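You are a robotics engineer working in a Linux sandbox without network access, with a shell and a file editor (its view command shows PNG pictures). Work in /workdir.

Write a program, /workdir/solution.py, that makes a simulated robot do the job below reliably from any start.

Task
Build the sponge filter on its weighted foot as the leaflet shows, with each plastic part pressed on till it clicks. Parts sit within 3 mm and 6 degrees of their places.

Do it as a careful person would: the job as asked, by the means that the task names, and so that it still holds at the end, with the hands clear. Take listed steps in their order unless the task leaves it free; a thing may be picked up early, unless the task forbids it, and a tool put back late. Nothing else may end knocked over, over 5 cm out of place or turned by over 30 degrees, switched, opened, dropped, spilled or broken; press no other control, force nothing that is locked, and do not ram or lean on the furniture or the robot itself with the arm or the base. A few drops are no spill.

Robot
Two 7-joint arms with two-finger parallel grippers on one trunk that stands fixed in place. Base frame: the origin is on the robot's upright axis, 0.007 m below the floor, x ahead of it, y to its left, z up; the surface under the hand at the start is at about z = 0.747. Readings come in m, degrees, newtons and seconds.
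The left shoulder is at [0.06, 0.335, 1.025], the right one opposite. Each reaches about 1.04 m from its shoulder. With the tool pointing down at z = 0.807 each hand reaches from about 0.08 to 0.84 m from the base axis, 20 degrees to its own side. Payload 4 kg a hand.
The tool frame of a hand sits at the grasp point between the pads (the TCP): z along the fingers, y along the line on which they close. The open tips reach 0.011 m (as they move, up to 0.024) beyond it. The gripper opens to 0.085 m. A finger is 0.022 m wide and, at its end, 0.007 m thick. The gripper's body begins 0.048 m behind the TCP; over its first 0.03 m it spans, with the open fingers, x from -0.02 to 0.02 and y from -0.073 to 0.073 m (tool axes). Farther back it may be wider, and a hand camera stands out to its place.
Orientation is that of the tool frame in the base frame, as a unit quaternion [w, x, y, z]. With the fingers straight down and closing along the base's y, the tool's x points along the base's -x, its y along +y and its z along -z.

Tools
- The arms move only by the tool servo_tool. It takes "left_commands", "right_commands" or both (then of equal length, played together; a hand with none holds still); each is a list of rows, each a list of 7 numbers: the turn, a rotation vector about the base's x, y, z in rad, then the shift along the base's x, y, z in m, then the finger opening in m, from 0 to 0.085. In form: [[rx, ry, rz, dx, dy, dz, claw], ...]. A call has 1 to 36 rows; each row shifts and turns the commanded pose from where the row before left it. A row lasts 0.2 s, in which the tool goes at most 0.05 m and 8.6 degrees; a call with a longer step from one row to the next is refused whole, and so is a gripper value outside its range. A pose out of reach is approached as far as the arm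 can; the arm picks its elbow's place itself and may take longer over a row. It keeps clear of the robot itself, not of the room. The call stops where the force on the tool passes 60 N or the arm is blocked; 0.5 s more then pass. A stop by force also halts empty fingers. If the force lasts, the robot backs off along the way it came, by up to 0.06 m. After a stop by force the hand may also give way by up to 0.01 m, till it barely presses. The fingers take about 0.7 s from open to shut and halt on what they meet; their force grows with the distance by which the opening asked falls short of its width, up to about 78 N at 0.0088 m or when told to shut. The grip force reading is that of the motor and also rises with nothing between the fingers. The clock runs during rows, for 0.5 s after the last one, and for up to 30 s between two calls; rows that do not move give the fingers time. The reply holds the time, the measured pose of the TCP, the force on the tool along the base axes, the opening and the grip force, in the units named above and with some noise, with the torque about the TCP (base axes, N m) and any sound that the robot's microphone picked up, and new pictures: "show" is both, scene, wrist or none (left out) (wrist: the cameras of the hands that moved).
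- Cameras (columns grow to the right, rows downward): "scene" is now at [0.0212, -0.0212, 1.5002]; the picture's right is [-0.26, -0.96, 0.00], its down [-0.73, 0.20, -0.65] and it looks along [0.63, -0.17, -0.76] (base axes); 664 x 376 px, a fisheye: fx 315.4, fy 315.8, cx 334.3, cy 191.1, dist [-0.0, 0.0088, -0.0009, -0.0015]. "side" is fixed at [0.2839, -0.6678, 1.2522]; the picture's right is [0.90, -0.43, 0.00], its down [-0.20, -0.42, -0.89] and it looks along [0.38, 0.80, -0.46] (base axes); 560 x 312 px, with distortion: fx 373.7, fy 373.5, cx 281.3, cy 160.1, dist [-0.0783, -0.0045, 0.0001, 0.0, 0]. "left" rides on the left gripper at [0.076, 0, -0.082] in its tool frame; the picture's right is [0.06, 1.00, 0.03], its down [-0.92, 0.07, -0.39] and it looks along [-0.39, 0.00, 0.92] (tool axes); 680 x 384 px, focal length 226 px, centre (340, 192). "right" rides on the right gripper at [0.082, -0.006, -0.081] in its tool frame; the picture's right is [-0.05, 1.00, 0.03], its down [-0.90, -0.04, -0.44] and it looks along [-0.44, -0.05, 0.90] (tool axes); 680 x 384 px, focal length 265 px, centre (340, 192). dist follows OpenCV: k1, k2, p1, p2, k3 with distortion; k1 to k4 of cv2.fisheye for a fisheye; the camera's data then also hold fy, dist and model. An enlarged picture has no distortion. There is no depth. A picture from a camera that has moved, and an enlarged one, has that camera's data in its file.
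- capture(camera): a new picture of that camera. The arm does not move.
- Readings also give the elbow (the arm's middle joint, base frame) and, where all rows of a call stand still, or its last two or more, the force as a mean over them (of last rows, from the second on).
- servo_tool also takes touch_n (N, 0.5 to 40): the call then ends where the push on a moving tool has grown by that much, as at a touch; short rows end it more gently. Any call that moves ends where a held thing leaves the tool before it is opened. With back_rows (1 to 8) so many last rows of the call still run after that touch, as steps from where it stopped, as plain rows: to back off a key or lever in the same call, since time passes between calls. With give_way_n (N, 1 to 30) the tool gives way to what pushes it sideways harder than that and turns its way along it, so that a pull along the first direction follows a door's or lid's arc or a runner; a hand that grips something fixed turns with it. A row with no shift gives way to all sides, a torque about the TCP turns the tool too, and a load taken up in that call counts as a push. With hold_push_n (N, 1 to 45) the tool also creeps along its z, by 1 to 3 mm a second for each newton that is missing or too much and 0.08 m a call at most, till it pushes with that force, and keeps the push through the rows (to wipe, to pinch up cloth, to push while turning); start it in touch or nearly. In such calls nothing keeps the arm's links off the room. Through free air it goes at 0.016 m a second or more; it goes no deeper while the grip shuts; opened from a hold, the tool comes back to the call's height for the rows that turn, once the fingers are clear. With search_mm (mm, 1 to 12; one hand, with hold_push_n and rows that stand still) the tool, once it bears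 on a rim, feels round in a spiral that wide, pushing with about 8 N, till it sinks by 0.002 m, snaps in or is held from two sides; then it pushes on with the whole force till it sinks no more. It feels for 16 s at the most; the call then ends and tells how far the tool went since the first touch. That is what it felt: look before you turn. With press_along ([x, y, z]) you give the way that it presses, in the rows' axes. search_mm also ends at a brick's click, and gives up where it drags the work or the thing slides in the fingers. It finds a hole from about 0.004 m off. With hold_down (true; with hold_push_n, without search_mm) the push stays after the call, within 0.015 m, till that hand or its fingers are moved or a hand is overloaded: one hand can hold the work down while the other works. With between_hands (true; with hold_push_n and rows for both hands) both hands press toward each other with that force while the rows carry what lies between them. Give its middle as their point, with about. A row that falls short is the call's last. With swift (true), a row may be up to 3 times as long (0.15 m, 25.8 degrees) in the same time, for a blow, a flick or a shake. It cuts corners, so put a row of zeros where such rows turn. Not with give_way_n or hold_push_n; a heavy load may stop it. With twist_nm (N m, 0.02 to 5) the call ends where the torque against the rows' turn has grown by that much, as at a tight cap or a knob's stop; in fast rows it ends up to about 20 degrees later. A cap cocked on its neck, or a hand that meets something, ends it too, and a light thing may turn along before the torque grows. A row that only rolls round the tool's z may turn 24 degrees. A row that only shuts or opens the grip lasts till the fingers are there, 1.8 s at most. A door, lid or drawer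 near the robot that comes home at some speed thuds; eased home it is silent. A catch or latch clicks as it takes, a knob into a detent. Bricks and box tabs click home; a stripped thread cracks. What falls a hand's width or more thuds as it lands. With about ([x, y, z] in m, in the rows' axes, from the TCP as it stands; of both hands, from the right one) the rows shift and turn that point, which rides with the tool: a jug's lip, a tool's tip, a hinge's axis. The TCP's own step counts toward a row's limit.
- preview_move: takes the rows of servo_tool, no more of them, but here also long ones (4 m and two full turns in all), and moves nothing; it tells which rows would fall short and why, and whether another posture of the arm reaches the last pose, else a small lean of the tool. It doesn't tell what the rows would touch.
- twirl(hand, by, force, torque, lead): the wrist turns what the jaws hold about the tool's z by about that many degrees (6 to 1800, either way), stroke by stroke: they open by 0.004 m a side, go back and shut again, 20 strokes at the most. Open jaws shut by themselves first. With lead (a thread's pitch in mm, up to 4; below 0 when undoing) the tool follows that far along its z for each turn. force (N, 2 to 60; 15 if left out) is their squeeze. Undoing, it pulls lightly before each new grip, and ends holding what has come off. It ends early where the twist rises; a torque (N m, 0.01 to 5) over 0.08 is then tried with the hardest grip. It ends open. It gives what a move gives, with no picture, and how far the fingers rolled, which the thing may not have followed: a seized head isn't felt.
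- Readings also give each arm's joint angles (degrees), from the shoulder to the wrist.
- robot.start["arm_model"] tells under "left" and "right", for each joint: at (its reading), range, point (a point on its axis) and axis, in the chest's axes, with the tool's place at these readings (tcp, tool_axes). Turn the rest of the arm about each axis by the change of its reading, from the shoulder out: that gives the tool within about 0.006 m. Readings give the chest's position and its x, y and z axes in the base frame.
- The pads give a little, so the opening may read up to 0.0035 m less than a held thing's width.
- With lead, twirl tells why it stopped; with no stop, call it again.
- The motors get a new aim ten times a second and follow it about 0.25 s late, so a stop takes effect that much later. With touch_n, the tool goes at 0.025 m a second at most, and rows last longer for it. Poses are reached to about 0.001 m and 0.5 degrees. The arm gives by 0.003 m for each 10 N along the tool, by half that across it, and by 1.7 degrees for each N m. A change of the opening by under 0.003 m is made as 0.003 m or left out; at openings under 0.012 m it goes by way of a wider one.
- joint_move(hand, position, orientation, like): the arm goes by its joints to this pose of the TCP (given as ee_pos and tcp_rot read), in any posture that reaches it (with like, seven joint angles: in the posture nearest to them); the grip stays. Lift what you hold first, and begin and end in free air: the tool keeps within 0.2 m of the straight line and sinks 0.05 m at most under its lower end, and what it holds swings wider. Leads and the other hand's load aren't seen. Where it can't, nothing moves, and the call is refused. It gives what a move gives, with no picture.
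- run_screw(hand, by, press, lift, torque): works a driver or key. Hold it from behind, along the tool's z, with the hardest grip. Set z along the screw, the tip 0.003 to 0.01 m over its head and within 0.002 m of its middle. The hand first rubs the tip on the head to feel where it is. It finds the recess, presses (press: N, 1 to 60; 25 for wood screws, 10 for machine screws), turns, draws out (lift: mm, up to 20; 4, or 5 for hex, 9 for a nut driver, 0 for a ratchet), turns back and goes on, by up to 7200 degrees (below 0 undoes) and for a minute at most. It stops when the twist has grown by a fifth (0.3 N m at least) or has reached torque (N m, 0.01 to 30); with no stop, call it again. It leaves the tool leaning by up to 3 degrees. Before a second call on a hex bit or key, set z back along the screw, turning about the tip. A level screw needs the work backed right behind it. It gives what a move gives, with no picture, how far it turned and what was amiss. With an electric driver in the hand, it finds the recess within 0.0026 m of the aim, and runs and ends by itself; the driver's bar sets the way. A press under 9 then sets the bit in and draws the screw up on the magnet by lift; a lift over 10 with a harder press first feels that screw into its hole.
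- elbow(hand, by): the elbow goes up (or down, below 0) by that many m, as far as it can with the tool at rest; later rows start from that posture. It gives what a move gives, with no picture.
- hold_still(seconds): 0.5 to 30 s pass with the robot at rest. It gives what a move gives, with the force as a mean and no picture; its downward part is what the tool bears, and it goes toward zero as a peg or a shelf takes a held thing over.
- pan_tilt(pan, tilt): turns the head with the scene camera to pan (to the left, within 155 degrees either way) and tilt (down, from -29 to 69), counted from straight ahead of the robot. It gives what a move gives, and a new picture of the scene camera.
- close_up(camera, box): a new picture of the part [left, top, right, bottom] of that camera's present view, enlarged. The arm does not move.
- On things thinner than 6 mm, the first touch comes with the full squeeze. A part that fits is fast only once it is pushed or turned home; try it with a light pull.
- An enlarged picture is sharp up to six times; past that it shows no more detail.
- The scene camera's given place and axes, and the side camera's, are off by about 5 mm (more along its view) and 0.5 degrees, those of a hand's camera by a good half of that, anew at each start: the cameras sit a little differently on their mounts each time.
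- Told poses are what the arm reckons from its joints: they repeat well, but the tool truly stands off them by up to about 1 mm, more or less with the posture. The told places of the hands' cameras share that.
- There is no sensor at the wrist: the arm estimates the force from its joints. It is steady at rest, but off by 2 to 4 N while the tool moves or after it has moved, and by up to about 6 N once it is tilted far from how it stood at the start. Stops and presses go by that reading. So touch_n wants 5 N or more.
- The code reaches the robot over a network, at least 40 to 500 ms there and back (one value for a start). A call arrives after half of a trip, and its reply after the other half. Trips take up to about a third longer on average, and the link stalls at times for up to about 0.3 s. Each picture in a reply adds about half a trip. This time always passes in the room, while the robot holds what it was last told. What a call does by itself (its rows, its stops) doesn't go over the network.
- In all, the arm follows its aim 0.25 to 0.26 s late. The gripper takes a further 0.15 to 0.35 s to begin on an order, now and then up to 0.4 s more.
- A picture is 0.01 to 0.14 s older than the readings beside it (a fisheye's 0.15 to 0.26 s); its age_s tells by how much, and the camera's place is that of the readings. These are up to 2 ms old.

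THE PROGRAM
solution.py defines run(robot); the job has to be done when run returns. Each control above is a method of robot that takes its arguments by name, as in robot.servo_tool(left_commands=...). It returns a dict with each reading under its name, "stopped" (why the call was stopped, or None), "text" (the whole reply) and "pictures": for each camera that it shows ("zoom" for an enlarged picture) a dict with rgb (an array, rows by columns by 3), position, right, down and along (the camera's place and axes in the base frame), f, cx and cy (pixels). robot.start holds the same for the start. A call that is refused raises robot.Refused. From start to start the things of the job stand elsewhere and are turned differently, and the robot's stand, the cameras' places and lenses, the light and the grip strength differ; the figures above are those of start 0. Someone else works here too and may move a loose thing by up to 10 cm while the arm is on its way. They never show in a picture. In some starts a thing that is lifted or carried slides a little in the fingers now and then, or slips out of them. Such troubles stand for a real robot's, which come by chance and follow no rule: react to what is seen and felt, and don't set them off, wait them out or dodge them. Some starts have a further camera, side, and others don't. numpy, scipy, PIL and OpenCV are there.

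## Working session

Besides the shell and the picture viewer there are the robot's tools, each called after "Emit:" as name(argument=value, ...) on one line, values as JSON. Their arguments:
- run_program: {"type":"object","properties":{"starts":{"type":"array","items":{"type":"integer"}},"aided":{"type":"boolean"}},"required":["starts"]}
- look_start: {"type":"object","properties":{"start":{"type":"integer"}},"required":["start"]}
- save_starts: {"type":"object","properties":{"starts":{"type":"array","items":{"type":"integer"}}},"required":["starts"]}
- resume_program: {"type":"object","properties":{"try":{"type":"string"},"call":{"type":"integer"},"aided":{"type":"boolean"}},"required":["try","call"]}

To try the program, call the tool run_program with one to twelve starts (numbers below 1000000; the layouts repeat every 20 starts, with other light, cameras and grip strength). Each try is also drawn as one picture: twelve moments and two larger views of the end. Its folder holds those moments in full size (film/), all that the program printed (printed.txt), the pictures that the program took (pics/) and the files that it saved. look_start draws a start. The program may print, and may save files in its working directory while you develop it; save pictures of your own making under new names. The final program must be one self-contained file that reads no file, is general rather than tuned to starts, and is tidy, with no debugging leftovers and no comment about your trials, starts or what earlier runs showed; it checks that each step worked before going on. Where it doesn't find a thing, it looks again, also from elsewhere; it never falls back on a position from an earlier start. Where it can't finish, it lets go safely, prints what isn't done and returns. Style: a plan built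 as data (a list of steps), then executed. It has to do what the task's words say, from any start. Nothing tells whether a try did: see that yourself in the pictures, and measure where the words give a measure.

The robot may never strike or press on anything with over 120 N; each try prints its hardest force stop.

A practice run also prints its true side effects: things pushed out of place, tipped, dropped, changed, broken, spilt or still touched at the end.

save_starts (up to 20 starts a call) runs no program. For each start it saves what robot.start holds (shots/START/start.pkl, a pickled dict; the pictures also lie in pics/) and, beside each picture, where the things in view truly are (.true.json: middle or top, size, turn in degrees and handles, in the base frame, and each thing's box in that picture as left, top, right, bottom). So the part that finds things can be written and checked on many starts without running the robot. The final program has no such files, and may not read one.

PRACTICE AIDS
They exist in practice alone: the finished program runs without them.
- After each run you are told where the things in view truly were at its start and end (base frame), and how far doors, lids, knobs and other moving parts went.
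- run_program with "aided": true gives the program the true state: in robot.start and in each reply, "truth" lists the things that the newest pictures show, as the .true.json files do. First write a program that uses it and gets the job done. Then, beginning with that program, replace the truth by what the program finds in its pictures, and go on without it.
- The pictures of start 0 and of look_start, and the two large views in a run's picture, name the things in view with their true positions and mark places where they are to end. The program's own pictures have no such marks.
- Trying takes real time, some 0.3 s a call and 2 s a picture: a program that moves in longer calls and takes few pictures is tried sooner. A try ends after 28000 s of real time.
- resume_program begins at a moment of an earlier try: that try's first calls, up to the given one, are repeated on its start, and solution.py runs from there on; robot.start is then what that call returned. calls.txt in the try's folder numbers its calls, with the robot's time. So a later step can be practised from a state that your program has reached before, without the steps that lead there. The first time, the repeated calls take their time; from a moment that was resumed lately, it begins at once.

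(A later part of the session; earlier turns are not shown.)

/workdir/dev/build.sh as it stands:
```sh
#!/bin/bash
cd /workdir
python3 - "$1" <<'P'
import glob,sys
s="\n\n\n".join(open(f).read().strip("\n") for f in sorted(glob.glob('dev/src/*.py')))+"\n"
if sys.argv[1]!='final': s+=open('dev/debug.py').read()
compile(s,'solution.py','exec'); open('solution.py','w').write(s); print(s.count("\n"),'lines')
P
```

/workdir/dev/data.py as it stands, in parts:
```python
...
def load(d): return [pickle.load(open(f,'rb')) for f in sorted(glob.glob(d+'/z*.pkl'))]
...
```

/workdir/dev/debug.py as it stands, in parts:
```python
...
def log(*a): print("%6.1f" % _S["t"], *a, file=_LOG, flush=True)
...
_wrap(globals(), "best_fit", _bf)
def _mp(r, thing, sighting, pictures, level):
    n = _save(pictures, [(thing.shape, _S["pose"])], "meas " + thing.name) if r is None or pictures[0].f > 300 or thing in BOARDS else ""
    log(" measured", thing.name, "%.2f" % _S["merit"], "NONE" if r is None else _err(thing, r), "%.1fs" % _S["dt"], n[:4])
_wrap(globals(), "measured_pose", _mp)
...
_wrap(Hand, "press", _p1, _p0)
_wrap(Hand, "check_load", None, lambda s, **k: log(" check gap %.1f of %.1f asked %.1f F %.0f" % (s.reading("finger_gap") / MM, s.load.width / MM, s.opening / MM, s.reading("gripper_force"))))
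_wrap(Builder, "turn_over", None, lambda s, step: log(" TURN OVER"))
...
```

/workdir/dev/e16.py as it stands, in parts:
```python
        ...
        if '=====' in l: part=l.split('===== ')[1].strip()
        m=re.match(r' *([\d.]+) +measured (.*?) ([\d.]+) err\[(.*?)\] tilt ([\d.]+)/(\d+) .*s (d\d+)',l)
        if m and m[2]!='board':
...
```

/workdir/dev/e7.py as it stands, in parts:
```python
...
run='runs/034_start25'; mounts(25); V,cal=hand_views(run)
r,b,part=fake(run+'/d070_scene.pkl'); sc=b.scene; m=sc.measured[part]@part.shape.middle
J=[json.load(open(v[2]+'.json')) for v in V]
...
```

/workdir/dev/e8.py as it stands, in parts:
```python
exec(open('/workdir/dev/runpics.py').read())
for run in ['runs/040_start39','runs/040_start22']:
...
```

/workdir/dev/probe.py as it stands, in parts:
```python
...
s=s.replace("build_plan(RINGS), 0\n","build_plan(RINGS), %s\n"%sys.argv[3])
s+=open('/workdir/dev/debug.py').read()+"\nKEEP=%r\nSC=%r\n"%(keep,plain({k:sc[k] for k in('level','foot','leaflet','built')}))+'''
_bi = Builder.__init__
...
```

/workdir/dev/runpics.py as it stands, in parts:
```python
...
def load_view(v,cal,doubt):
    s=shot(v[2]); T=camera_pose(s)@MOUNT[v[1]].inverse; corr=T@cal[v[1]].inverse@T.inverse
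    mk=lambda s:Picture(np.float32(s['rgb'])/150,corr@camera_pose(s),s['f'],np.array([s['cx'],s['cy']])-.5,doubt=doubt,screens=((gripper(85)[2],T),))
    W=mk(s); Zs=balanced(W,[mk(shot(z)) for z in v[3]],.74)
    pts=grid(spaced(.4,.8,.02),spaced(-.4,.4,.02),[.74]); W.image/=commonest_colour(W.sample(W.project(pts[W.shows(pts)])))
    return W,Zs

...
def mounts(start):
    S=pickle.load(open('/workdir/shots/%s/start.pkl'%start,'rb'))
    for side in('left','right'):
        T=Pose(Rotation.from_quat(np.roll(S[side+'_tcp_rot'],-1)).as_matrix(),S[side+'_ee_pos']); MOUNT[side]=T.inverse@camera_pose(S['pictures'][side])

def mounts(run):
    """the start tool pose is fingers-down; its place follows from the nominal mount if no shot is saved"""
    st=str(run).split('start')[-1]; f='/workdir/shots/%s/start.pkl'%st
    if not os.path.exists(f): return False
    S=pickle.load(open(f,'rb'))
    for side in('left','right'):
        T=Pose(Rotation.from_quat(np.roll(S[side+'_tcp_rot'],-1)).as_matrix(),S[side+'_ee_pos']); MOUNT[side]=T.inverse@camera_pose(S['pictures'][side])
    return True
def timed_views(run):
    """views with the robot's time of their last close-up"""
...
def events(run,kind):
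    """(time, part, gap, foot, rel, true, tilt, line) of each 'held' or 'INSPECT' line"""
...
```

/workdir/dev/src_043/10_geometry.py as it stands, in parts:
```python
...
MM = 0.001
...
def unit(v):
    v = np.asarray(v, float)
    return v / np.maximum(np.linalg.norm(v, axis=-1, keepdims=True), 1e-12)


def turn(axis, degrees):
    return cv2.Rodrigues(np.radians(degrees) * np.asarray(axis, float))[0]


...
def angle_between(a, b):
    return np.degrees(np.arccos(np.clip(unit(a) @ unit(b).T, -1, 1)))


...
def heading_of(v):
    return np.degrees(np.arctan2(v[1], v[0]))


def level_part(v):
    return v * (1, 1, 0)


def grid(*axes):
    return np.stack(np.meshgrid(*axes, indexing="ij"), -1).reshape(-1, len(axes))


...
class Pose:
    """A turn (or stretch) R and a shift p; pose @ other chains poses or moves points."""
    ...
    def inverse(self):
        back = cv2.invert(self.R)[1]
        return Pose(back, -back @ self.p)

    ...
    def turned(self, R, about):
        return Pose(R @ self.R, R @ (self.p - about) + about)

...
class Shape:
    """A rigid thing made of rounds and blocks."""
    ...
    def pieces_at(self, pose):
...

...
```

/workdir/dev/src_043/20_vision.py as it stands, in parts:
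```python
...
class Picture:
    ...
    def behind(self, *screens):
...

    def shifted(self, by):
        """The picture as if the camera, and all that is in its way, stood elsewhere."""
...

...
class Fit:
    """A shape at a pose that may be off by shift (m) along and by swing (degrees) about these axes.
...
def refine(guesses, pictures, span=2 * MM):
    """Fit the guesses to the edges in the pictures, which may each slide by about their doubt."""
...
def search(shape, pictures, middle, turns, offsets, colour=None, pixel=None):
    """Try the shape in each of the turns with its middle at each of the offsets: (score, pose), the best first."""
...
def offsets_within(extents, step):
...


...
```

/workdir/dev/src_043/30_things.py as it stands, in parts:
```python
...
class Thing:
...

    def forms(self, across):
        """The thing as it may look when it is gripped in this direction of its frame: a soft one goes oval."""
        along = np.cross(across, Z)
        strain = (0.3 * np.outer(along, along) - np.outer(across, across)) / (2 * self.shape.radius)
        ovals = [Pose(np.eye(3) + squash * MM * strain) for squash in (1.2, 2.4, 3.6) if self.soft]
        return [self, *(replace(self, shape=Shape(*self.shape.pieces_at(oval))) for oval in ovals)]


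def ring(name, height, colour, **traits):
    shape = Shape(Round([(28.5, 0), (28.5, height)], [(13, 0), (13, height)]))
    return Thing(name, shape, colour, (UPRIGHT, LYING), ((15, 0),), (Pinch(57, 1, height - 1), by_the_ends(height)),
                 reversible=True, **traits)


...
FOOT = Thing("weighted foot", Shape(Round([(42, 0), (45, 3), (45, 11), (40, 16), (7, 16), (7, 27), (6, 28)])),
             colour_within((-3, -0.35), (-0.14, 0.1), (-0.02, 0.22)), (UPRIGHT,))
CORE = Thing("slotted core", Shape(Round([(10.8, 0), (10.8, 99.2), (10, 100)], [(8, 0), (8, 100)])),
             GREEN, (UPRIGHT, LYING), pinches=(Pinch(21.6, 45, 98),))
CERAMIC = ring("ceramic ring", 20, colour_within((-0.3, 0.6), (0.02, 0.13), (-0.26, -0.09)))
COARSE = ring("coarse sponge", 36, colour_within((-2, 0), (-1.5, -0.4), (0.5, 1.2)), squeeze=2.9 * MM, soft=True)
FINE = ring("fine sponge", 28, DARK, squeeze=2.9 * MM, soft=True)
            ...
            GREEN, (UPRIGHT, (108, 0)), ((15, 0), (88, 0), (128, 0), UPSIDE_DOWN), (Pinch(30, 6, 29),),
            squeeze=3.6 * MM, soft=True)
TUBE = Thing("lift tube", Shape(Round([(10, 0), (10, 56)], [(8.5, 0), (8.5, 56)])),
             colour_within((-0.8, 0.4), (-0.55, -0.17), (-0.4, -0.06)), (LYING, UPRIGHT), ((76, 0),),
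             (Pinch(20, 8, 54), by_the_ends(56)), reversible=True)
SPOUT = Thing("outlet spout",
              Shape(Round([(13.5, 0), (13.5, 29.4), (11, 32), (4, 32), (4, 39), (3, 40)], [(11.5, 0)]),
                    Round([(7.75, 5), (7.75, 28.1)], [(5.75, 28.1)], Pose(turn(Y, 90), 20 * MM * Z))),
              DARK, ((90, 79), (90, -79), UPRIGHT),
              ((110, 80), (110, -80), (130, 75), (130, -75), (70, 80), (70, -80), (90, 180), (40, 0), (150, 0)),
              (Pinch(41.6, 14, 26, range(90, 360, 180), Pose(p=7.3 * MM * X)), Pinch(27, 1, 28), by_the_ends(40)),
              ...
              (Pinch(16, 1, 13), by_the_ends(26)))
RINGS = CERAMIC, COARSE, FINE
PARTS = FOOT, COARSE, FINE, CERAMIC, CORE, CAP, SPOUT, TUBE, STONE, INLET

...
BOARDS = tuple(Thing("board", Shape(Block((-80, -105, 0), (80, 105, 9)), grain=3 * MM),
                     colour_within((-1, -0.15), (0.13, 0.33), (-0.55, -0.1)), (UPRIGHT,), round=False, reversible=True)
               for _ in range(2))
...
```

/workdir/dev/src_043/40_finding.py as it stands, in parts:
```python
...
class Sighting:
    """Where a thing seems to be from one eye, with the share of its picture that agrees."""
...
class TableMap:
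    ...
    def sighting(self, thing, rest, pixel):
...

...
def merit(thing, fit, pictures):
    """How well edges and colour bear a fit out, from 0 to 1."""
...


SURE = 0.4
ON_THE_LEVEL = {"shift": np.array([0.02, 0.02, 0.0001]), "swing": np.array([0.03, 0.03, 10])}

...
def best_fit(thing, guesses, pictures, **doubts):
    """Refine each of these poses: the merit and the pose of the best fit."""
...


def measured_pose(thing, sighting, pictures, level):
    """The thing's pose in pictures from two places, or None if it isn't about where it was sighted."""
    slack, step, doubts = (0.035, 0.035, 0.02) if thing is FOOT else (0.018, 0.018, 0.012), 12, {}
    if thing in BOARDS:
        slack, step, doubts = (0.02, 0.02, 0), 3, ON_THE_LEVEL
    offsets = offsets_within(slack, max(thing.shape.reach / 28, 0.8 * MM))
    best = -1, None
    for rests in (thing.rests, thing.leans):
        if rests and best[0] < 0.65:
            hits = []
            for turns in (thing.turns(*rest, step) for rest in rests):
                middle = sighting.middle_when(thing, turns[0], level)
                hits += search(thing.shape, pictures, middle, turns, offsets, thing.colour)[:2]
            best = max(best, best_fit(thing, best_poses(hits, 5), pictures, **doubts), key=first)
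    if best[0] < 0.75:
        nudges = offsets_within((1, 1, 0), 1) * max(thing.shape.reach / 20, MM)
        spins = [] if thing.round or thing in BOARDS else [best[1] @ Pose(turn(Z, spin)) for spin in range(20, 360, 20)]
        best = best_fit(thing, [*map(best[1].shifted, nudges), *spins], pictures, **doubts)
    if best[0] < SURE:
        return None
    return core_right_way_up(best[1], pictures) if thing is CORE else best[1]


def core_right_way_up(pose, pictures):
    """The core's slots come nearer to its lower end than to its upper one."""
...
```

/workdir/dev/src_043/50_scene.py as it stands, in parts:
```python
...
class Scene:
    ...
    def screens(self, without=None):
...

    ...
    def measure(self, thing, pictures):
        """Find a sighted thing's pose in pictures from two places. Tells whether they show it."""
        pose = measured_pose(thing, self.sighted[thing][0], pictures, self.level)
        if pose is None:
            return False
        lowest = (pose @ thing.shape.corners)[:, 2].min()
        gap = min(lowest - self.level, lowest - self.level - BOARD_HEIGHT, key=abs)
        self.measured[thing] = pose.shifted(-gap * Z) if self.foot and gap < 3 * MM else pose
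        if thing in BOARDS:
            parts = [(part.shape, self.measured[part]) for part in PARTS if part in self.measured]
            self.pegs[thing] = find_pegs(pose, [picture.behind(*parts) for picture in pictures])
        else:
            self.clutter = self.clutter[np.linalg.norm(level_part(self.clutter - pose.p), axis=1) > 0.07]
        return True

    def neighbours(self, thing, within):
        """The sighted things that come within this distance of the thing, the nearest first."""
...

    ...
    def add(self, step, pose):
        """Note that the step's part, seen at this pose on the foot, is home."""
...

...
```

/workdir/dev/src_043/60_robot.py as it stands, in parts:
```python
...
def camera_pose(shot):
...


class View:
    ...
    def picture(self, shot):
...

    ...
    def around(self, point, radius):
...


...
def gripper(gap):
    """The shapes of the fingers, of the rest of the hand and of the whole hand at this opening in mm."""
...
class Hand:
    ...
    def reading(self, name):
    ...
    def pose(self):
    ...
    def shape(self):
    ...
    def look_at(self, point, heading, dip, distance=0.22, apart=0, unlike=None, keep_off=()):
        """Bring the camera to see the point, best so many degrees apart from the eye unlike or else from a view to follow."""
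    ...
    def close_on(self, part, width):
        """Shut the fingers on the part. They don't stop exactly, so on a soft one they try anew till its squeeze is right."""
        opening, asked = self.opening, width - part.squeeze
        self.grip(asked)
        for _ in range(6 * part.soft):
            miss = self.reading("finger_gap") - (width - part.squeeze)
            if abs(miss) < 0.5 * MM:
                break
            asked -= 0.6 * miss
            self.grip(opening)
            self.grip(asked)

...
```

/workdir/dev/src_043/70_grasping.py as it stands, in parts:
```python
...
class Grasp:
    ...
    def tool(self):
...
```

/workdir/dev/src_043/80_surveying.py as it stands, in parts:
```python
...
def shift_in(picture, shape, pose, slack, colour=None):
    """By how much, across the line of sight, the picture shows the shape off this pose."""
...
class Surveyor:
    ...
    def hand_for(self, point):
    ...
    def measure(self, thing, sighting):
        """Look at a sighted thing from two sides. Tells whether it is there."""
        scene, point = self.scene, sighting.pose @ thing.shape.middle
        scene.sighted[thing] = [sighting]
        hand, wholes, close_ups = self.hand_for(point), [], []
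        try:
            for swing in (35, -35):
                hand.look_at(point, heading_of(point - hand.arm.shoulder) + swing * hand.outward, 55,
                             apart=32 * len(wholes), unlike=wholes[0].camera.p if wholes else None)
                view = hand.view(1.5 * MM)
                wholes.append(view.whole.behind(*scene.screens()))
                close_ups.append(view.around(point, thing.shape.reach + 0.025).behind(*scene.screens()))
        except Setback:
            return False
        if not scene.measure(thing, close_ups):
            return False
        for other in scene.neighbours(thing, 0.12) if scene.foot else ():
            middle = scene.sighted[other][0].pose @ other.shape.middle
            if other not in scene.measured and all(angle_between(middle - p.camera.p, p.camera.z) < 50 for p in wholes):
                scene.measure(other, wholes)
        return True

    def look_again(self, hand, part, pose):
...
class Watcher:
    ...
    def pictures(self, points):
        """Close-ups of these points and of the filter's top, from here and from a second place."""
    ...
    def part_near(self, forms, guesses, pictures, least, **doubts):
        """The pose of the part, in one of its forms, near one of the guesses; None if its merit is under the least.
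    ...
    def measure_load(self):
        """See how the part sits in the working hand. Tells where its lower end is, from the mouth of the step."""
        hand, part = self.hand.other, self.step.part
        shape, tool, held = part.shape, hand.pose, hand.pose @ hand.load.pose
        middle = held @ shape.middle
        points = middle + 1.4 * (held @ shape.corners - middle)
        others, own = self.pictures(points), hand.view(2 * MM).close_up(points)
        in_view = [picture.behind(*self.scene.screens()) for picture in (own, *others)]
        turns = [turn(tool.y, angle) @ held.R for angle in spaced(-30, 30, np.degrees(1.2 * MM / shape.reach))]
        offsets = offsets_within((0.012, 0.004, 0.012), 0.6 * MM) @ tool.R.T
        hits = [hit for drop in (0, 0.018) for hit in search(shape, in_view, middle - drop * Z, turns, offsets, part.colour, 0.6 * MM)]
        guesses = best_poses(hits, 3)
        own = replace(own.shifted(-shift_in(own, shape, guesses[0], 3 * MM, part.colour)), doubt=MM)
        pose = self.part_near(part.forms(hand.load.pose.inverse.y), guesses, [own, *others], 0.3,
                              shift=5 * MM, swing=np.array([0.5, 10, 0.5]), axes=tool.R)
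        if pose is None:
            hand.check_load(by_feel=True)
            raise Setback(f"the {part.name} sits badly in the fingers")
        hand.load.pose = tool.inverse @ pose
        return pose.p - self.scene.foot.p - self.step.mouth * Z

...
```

```bash
cd /workdir && cat > dev/e17.py <<'EOF'
exec(open('/workdir/dev/runpics.py').read())
run='runs/043_start58'; mounts(run); V,ts,cal=timed_views(run)
level=pickle.load(open(run+'/d070_scene.pkl','rb'))[0]['level']
sc=pickle.load(open(run+'/d070_scene.pkl','rb'))[0]
P0=Pose(*sc['measured'][PARTS.index(TUBE)])
for t in (1037.7,1079.6,1124.6,1166.4,1209.4,1252.1,1295.0):
    k=np.searchsorted(ts,t+.01)
    while V[k-1][1]=='scene': k+=1
    Ps=[load_view(V[j],cal,1.5*MM)[1][0] for j in (k-1,k)]
    s=Sighting(1,P0,np.array([.02,0,1.5]))
    import time; t0=time.time()
    r=measured_pose(TUBE,s,Ps,level); pose=r[1] if isinstance(r,tuple) else r
    f=refine([Fit(TUBE.shape,pose)],Ps)[0]
    print(t,V[k-2][1],'%.2f tilt %.1f'%(r[0] if isinstance(r,tuple) else merit(TUBE,f,Ps),angle_between(Z,pose.z)),pose@TUBE.shape.middle/MM,'%.1fs'%(time.time()-t0), angle_between(*(P.camera.p-pose.p for P in Ps)))
EOF
OMP_NUM_THREADS=1 python3 dev/e17.py; ls dev/e1*.py; cat dev/e13.py | cut -c1-260
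```

```text
1037.7 scene 0.52 tilt 77.8 [ 777.4 -274.1  764.3] 0.9s 34.37788601055265
1079.6 scene 0.56 tilt 78.5 [ 777.4 -274.1  764.2] 1.0s 34.34391123432706
1124.6 scene 0.57 tilt 79.2 [ 776.2 -273.6  765.6] 1.0s 35.00240974234992
1166.4 scene 0.52 tilt 79.3 [ 776.4 -273.5  765.5] 1.0s 34.83006499074623
1209.4 scene 0.56 tilt 78.4 [ 777.5 -274.2  764.1] 1.0s 34.275446548289246
1252.1 scene 0.54 tilt 79.6 [ 776.3 -273.6  765.5] 1.0s 34.84877255849589
1295.0 scene 0.52 tilt 79.0 [ 776.4 -273.6  765.5] 1.0s 35.00927817885536
dev/e1.py
dev/e10.py
dev/e11.py
dev/e12.py
dev/e13.py
dev/e14.py
dev/e15.py
dev/e16.py
dev/e17.py
exec(open('/workdir/dev/fake.py').read()); import re
plan=build_plan(RINGS)
for run in sorted(glob.glob('runs/040_*')+glob.glob('runs/034_*')):
    L=open(run+'/log.txt').read()
    m=re.search(r'TURN OVER.*?GRASP lift[^\n]* (\d+)\n',L,re.S) or re.search(r'GRASP outlet[^\n]* (\d+)\n',L,re.S)
    if not m: continue
    r,b,part=fake(run+'/d%03d_scene.pkl'%int(m[1])); sc=b.scene; t=time.time()
    Watcher=lambda *a:None
    def th(g,post):
        h=g.hand; h.grip(g.opening); h.travel(h.raised(g.tool),post); j=h.joints
        for k in range(10): j=j+np.degrees(np.linalg.lstsq(h.arm.jacobian(j),h.arm.stance(j)[2].way_to(g.tool)/(10-k),rcond=.01)[0])
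        print(run[5:],(sc.foot.p[:2]*100).round(),h.side,'cost %.1f slant %.0f F %.0f/%.0f'%(g.cost,angle_between(g.tool.z,-Z),h.arm.strength(post),h.arm.strength(j)),post.round(),'in tool',g.hold.inverse.p/MM,'hd %.0f'%heading_of((g.goal@g.hold).z),len(r.log)
        h.arm.swivel=0; h.other.load=None; h.other.park(); h.travel(h.raised((g.goal@g.hold).shifted(.014*Z))); print(len(r.log),'%.1f'%h.arm.strain(g.goal@g.hold),end=' '); raise Setback('ok')
    b.take_hold=th
    for h in b.hands: h.feel_down_to=lambda p,h=h: b.link.readings.update(r.put(h.side,h.arm.posture(p,h.joints,5))) or True
    try: b.turn_over(plan[6])
    except Setback as e: print(e,'%.1fs'%(time.time()-t))
```

```bash
cd /workdir && python3 - <<'EOF'
import sys; sys.path.insert(0,'/workdir/dev'); from ed import *
sub(40,'''    """The thing's pose in pictures from two places, or None if it isn't about where it was sighted."""''',
 '''    """The merit and the pose of the thing's best fit, about where it was sighted, in pictures from several places."""''')
sub(40,'''        nudges = offsets_within((1, 1, 0), 1) * max(thing.shape.reach / 20, MM)
        spins = [] if thing.round or thing in BOARDS else [best[1] @ Pose(turn(Z, spin)) for spin in range(20, 360, 20)]
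        best = best_fit(thing, [*map(best[1].shifted, nudges), *spins], pictures, **doubts)
    if best[0] < SURE:
        return None
    return core_right_way_up(best[1], pictures) if thing is CORE else best[1]
''','''        best = best_fit(thing, nudged(thing, best[1], pictures), pictures, **doubts)
    return best[0], core_right_way_up(best[1], pictures) if thing is CORE else best[1]


def nudged(thing, pose, pictures):
    """Poses round this one, above all in the ways that the first two pictures hardly tell apart."""
    middle, step = pose @ thing.shape.middle, max(thing.shape.reach / 20, MM)
    yield from map(pose.shifted, offsets_within((1, 1, 0), 1) * step)
    if thing not in BOARDS:
        a, b = (unit(middle - picture.camera.p) for picture in pictures[:2])
        for angle, depth in grid((-12, -6, 0, 6, 12), (-2, 0, 2)):
            yield pose.turned(turn(unit(np.cross(a, b)), angle), middle).shifted(depth * step * unit(a + b))
        if not thing.round:
            yield from (pose @ Pose(turn(Z, spin)) for spin in range(20, 360, 20))
''')
sub(40,"SURE = 0.4\n","SURE, CERTAIN = 0.4, 0.62\n")
sub(50,'''        """Find a sighted thing's pose in pictures from two places. Tells whether they show it."""
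        pose = measured_pose(thing, self.sighted[thing][0], pictures, self.level)
        if pose is None:
            return False
''','''        """Note a sighted thing's pose if pictures from several places show it surely. Tells the merit of the fit."""
        sure, pose = measured_pose(thing, self.sighted[thing][0], pictures, self.level)
        if sure < SURE:
            return sure
''')
sub(50,'''> 0.07]
        return True''','''> 0.07]
        return sure''')
cut(80,'''        """Look at a sighted thing from two sides.''','''        for other in scene.neighbours(thing, 0.12)''','''        """Look at a sighted thing from two sides, and if they leave a doubt, from above. Tells whether it is there."""
        scene, point = self.scene, sighting.pose @ thing.shape.middle
        scene.sighted[thing] = [sighting]
        hand, wholes, close_ups = self.hand_for(point), [], []
        with suppress(Setback):
            for swing, dip, apart in ((35, 55, 0), (-35, 55, 32), (0, 80, 25)):
                hand.look_at(point, heading_of(point - hand.arm.shoulder) + swing * hand.outward, dip,
                             apart=apart, unlike=wholes[-1].camera.p if wholes else None)
                view = hand.view(1.5 * MM)
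                wholes.append(view.whole.behind(*scene.screens()))
                close_ups.append(view.around(point, thing.shape.reach + 0.025).behind(*scene.screens()))
                if apart and not 0.3 < scene.measure(thing, close_ups) < CERTAIN:
                    break
        if thing not in scene.measured:
            return False
''')
sub('/workdir/dev/debug.py','def _mp(r, thing, sighting, pictures, level):\n','def _mp(r, thing, sighting, pictures, level):\n    r = r[1] if r[0] >= SURE else None\n')
EOF
grep -n "for other in scene.neighbours(thing, 0.12)" -B3 -A6 dev/src/80_surveying.py; dev/build.sh; OMP_NUM_THREADS=1 python3 dev/e17.py; cat dev/e12.py | cut -c1-300
```

```text
110-                    break
111-        if thing not in scene.measured:
112-            return False
113:        for other in scene.neighbours(thing, 0.12) if scene.foot else ():
114-            middle = scene.sighted[other][0].pose @ other.shape.middle
115-            if other not in scene.measured and all(angle_between(middle - p.camera.p, p.camera.z) < 50 for p in wholes):
116-                scene.measure(other, wholes)
117-        return True
118-
119-    def look_again(self, hand, part, pose):
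2249 lines
1037.7 scene 0.55 tilt 82.9 [ 776.7 -273.7  765. ] 1.6s 34.93275144702668
1079.6 scene 0.58 tilt 80.9 [ 776.4 -273.7  765.4] 1.6s 34.74489650862878
1124.6 scene 0.75 tilt 89.2 [ 776.8 -274.3  764.7] 1.6s 35.76182091488121
1166.4 scene 0.68 tilt 89.2 [ 777.2 -274.2  764.5] 1.6s 35.56422033573687
1209.4 scene 0.58 tilt 82.9 [ 776.6 -273.8  765. ] 1.6s 34.826917383665005
1252.1 scene 0.62 tilt 88.1 [ 777.  -274.3  764.5] 1.6s 35.4615468820398
1295.0 scene 0.68 tilt 89.1 [ 777.2 -274.3  764.5] 1.5s 35.76536209054658
exec(open('/workdir/dev/fake.py').read()); exec(open('/workdir/dev/torque.py').read())
r,b,part=fake(); LIM=np.array([35.5]*4+[8.2]*3)
def lift(arm,j):
    g,J=weight_torques(arm,j); F=(LIM-g*np.sign(J))/(abs(J)+1e-6); return F.min(),F.argmin()+1
Arm.SWIVELS=np.array([0.]); h=b.hands[0]
for p in np.array([(.70,.02,.91),(.65,.03,.91),(.61,.08,.91),(.5,.15,.91)]):
    for slant in (0,30,50,70,80,90,100,110):
        out=[]
        for sw in range(-170,171,10):
            h.arm.swivel=sw
            for hd in range(-130,91,5) if slant else (-30,):
                R=pointing(hd,slant); st,j=h.arm.rough_posture(Pose(R,p-R@(.008*Z)))
                if j is not None: out.append((*lift(h.arm,j),sw,round((hd-heading_of(p-h.arm.shoulder))),h.arm.stance(j)[0][3].round(2)*100))
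        print(p[:2]*100,slant,*['| %.0f J%d sw %d hd %d el %s'%max((o for o in out if lo<=o[2]<=hi),key=first,default=(0,)*5) for lo,hi in((0,110),(111,180))])
```

```bash
cd /workdir && for d in runs/043_* runs/040_*; do s=$(awk '/===== coarse/{f=1} /===== air stone/{f=0} f' $d/log.txt | grep -E "check gap|left the tool|SETBACK|=====|held |pressed" | sed -E 's/ +/ /g; s/! (servo_tool|joint_move).*left the tool.*/L/; s/check gap//; s/of 57.0//; s/^ ?[0-9.]+ //; s/=====.*/=/; s/^held .* gap ([0-9.]+).*/h\1/; s/pressed.*/p/; s/ +asked /\//; s/SETBACK the [a-z]+ sponge//' | cut -c1-40 | tr '\n' ' ' | cut -c1-190); echo "$(basename $d | cut -c10-) $s"; done
```

```text
55 =  54.4/54.1 F 1 h54.4 h54.4 p h54.4 L p =  54.4/54.4 F 0 h54.4 h54.4 h54.4 p h54.4 p 
56 =  54.0/53.9 F 1 h54.0 h54.0 h54.0 L p h54.0 p =  54.0/54.1 F 1 h54.0 h54.0 p h54.0 L p 
57 =  54.5/54.1 F 1 h54.5 h54.5 p h54.5 p =  53.6/53.7 F 0 h53.6 h53.6 p h53.6 p 
58 =  54.3/54.1 F 0 h54.3 h54.3 p h54.3 p =  54.3/54.1 F 0 h54.3 h54.3 p h54.3 p 
59 = L  53.6/53.7 F 1 h54.1 h54.1 h54.1 p h53.6 L p =  54.4/54.1 F 1 h54.4 h54.4 p h54.4 p 
60 =  54.0/53.7 F 1 h54.0 h54.0 p h54.0 L p =  54.0/53.7 F 0 h54.0 h54.0 h54.0 p h54.0 p 
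61 =  53.9/54.1 F 1 h53.9 h53.9 p h53.9 L p =  54.2/54.1 F 1 h54.2 h54.2 p h54.2 L p 
62 =  54.0/53.7 F 1 h54.0 h54.0 p h54.0 p =  54.4/54.1 F 1 h54.4 h54.4 h54.4 h54.4 p h54.4 p 
63 =  54.3/54.1 F 1 h54.3 h54.3 h54.3 p h54.3 p =  54.3/54.1 F 1 h54.3 h54.3 p h54.3 p 
64 =  54.4/54.1 F 1 h54.4 h54.4 p h54.4 p = L  54.1/54.0 F 1 h54.1 h54.1  does not come in line with the filter h54.1 h54.1 p h54.1 p 
65 =  54.1/53.6 F 1 h54.1 h54.1 p h54.1 L p =  54.3/54.1 F 1 h54.3 h54.3 p h54.1 p 
66 =  54.3/54.1 F 0 h54.3 h54.3 p h54.3 p =  54.3/54.1 F 0 h54.3 h54.3 h54.3 p h54.3 p 
22 =  54.9/54.1 F 1 h54.3 h54.9 p h54.3 p =  54.1/53.6 F 2 h54.1 h54.1 h54.1 p h53.6 p 
34 =  54.3/54.1 F 1 h54.3 h54.3 p h54.3 p =  54.3/54.1 F 1 h54.3 h54.3 p h54.3 p 
36 =  54.0/53.9 F 1 h54.0 h54.0 p h54.0 L p = L  54.3/53.4 F 1 h54.0 h54.0 p h54.0 p 
39 = L  54.0/53.7 F 1 h54.0 h54.0 h54.0 h54.0 L p h54.0  catches on the rim h54.0 h54.0 h54.0 p h54.0 p = L L  54.4/53.7 F 1 h54.4 h54.4 p h54.4 p 
48 =  54.4/54.1 F 1 h54.4 h54.4 p h54.4 p =  54.4/54.1 F 0 h54.4 h54.4 p h54.4 p 
49 =  54.3/54.1 F 1 h54.3 h54.3 p h54.3 p =  54.3/54.1 F 1 h54.3 h54.3 p h54.3 L p 
51 = L  54.4/54.2 F 1 h54.4 h54.4 p h54.4 p =  54.4/54.1 F 0 h54.4 h54.4 p h54.4 p 
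52 =  54.5/54.1 F 0 h54.5 h54.5 p h54.5 p =  54.5/54.1 F 1 h54.5 h54.5 p h54.5 p 
53 =  53.9/54.1 F 0 h53.9 h53.9 p h53.9 L p =  54.3/54.1 F 1 h54.3 h54.3 p h54.3 L p 
54 = L L  54.5/53.4 F 1 h54.7 h54.7 h54.7 p h53.6  catches on the rim h53.6 h53.6 h53.6 h53.6 h53.6 p h53.6 p =  53.6/54.1 F 1 h53.6 h53.6 L p h53.6 p 
```

```bash
cd /workdir && cat > dev/e18.py <<'EOF'
exec(open('/workdir/dev/runpics.py').read())
import collections
S=collections.defaultdict(list)
for run in ('runs/043_start56','runs/043_start58','runs/043_start64'):
    mounts(run); V,ts,cal=timed_views(run); seen=set()
    for t,part,gap,foot,rel,true,tilt,l in events(run,'held'):
        if not part.soft or part in seen or 'NONE' in l: continue
        seen.add(part)
        k=np.searchsorted(ts,t+.01)+1; c=V[k]; tool=camera_pose(json.load(open(c[2]+'.json')))@MOUNT[c[1]].inverse
        Ps=[load_view(V[j],cal,2*MM)[1][-1].behind((gripper(round(gap))[2],tool)) for j in (k-2,k-1,k)]
        Ps[2]=replace(Ps[2],screens=Ps[2].screens[1:])
        across=unit(level_part(tool.y)); along=np.cross(across,Z); s=1-gap/part.pinches[0].width
        M=np.zeros((4,3))
        Ps=[P.shifted(-shift_in(P,part.shape,Pose(p=foot+rel),8*MM,part.colour)) for P in Ps]
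        for i,a in enumerate((0,.45,.9,1.2)):
            for j,b in enumerate((0,.3,.6)):
                sh=Shape(*part.shape.pieces_at(Pose(np.eye(3)+s*a*(b*np.outer(along,along)-np.outer(across,across)))))
                M[i,j]=refine([Fit(sh,Pose(p=foot+rel),5*MM,5)],Ps)[0].support
        print(run[-2:],part.name,gap,[V[j][1] for j in (k-2,k-1,k)],(M*100).round().astype(int).tolist())
EOF
OMP_NUM_THREADS=1 python3 dev/e18.py
```

```text
56 coarse sponge 54.0 ['right', 'right', 'left'] [[67, 67, 67], [68, 68, 65], [71, 68, 64], [70, 67, 65]]
56 fine sponge 54.0 ['right', 'right', 'left'] [[77, 77, 77], [78, 77, 74], [76, 73, 71], [74, 70, 66]]
58 coarse sponge 54.3 ['right', 'right', 'left'] [[75, 75, 75], [76, 75, 74], [75, 72, 70], [75, 70, 67]]
58 fine sponge 54.3 ['right', 'right', 'left'] [[79, 79, 79], [79, 78, 76], [77, 71, 65], [75, 67, 61]]
58 sponge cap 26.8 ['right', 'right', 'left'] [[58, 58, 58], [61, 60, 59], [65, 62, 57], [64, 58, 55]]
64 coarse sponge 54.4 ['right', 'right', 'left'] [[73, 73, 73], [74, 72, 70], [73, 70, 67], [73, 69, 67]]
64 fine sponge 54.1 ['right', 'right', 'left'] [[69, 69, 69], [69, 67, 63], [68, 63, 59], [64, 61, 56]]
```

```bash
cd /workdir && python3 - <<'EOF'
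import sys; sys.path.insert(0,'/workdir/dev'); from ed import *
cut(30,"    def forms(self, across):","\n\ndef ring(",'''    def forms(self, across, squash):
        """How it may look in a grip that closes in this direction by this share of its width: a soft thing goes oval."""
        ovals = [Pose(np.eye(3) - share * squash * np.outer(across, across)) for share in (0.9, 0.45) if self.soft]
        return [*(replace(self, shape=Shape(*self.shape.pieces_at(oval))) for oval in ovals), self]
''')
sub(30,"squeeze=3.6 * MM, soft=True)","squeeze=11 * MM, soft=True)")
sub(30,"RINGS = CERAMIC, COARSE, FINE\n","SPONGES = COARSE, FINE\nRINGS = CERAMIC, *SPONGES\n")
sub(60,"so on a soft one they try anew","so on a sponge they try anew")
sub(60,"for _ in range(6 * part.soft):","for _ in range(6 * (part in SPONGES)):")
sub(50,'''        if sure < SURE:
            return sure
''','''        if sure < SURE:
            self.measured.pop(thing, None)
            return sure
''')
sub(40,"0.4, 0.62","0.4, 0.64")
sub(80,'''        shape, tool, held = part.shape, hand.pose, hand.pose @ hand.load.pose
''','''        forms = part.forms(hand.load.pose.inverse.y, 1 - hand.reading("finger_gap") / hand.load.width)
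        shape, tool, held = forms[0].shape, hand.pose, hand.pose @ hand.load.pose
''')
sub(80,'''self.part_near(part.forms(hand.load.pose.inverse.y), guesses, [own, *others], 0.3,
                              shift=5 * MM,''','''self.part_near(forms, guesses, [own, *others], 0.3, shift=5 * MM,''')
EOF
grep -n "def forms" -B2 -A9 dev/src/30_things.py; grep -E "follow|measured weighted|SETBACK" runs/043_start63/log.txt | sed -E 's/ +/ /g' | awk '{k=$2$3$4$5$6} k!=p{print} {p=k}' | cut -c1-140 | head -20; for d in runs/043_*; do echo "$(basename $d): $(grep -E 'SETBACK|PUSH' $d/log.txt | sed -E 's/ +/ /g; s/SETBACK //' | cut -c1-60 | grep -v 'tube is no longer' | tr '\n' '|' | cut -c1-330)"; done
```

```text
44-        return Pose().turned(turn(X, 180), self.shape.middle)
45-
46:    def forms(self, across, squash):
47-        """How it may look in a grip that closes in this direction by this share of its width: a soft thing goes oval."""
48-        ovals = [Pose(np.eye(3) - share * squash * np.outer(across, across)) for share in (0.9, 0.45) if self.soft]
49-        return [*(replace(self, shape=Shape(*self.shape.pieces_at(oval))) for oval in ovals), self]
50-
51-
52-def ring(name, height, colour, **traits):
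53-    shape = Shape(Round([(28.5, 0), (28.5, height)], [(13, 0), (13, height)]))
54-    return Thing(name, shape, colour, (UPRIGHT, LYING), ((15, 0),), (Pinch(57, 1, height - 1), by_the_ends(height)),
55-                 reversible=True, **traits)
 55.1 measured weighted foot 0.14 NONE 1.2s d002
 86.3 measured weighted foot 0.48 err[-2.1 -2.4 3.5] tilt 0.2/0 1.1s d004
 94.6 follow True [710.8 93.6 744.5] 0.0s 
043_start55: 
043_start56: 
043_start57: 1149.8 the outlet spout is not in the fingers|
043_start58: 1539.3 PUSH outlet spout|1579.0 PUSH outlet spout|
043_start59: 1501.2 PUSH outlet spout|1543.5 PUSH outlet spout|
043_start60: 
043_start61: 1251.4 PUSH outlet spout|1287.8 PUSH outlet spout|
043_start62: 
043_start63: 1235.9 PUSH outlet spout|1279.4 PUSH outlet spout|
043_start64:  580.9 the fine sponge does not come in line with the filter|
043_start65: 1247.5 PUSH outlet spout|1285.9 PUSH outlet spout|
043_start66: 1189.2 PUSH outlet spout|1235.1 PUSH outlet spout|
```

```bash
cd /workdir && dev/build.sh && cat > dev/e19.py <<'EOF'
exec(open('/workdir/dev/runpics.py').read())
for run,t,th,n in (('runs/043_start63',86.3,FOOT,None),('runs/039_start47',55.4,FOOT,None),('runs/043_start57',1215.4,SPOUT,0),('runs/039_start22',434.9,COARSE,0),('runs/039_start47',648.9,COARSE,0),('runs/034_start29',82.8,CORE,0)):
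    mounts(run) or mounts(0); V,ts,cal=timed_views(run)
    L=open(run+'/log.txt').read(); L=L[L.index('%6.1f  measured '%t+th.name):]
    e=np.array(re.search(r'err\[(.*?)\]',L)[1].split(),float); n=int(re.search(r'GRASP[^\n]* (\d+)\n',L)[1])
    sc=pickle.load(open(run+'/d%03d_scene.pkl'%n,'rb'))[0]
    P0=Pose(*sc['foot']) if th is FOOT else Pose(*sc['measured'][PARTS.index(th)])
    k=np.searchsorted(ts,t+.01)
    while V[k-1][1]=='scene': k+=1
    Ps=[load_view(V[j],cal,1.5*MM)[1][0] for j in (k-1,k)]
    s,pose=measured_pose(th,Sighting(1,P0,np.array([.02,0,1.5])),Ps,sc['level'])
    print(run,th.name,'%.2f tilt %.1f'%(s,angle_between(Z,pose.z)),'old err',e,'moved',(pose@th.shape.middle-P0@th.shape.middle)/MM)
EOF
OMP_NUM_THREADS=1 python3 dev/e19.py
```

```text
2249 lines
runs/043_start63 weighted foot 0.76 tilt 0.0 old err [-2.1 -2.4  3.5] moved [ 1.9  0.6 -2.9]
runs/039_start47 weighted foot 0.76 tilt 0.2 old err [-1.2  2.4  4.3] moved [ 1.2 -1.4 -3.3]
runs/043_start57 outlet spout 0.73 tilt 121.6 old err [-3.9  3.8 -1.6] moved [-2.4 -0.5 -0.4]
runs/039_start22 coarse sponge 0.48 tilt 85.2 old err [-0.9  4.6 -1.7] moved [ 1.  -2.5 -7.7]
runs/039_start47 coarse sponge 0.74 tilt 89.9 old err [ 0.8  3.4 -0.8] moved [-0.4 -1.1 -4.7]
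runs/034_start29 slotted core 0.66 tilt 0.2 old err [0.2 1.  2. ] moved [-0.1 -0.3  0.8]
```

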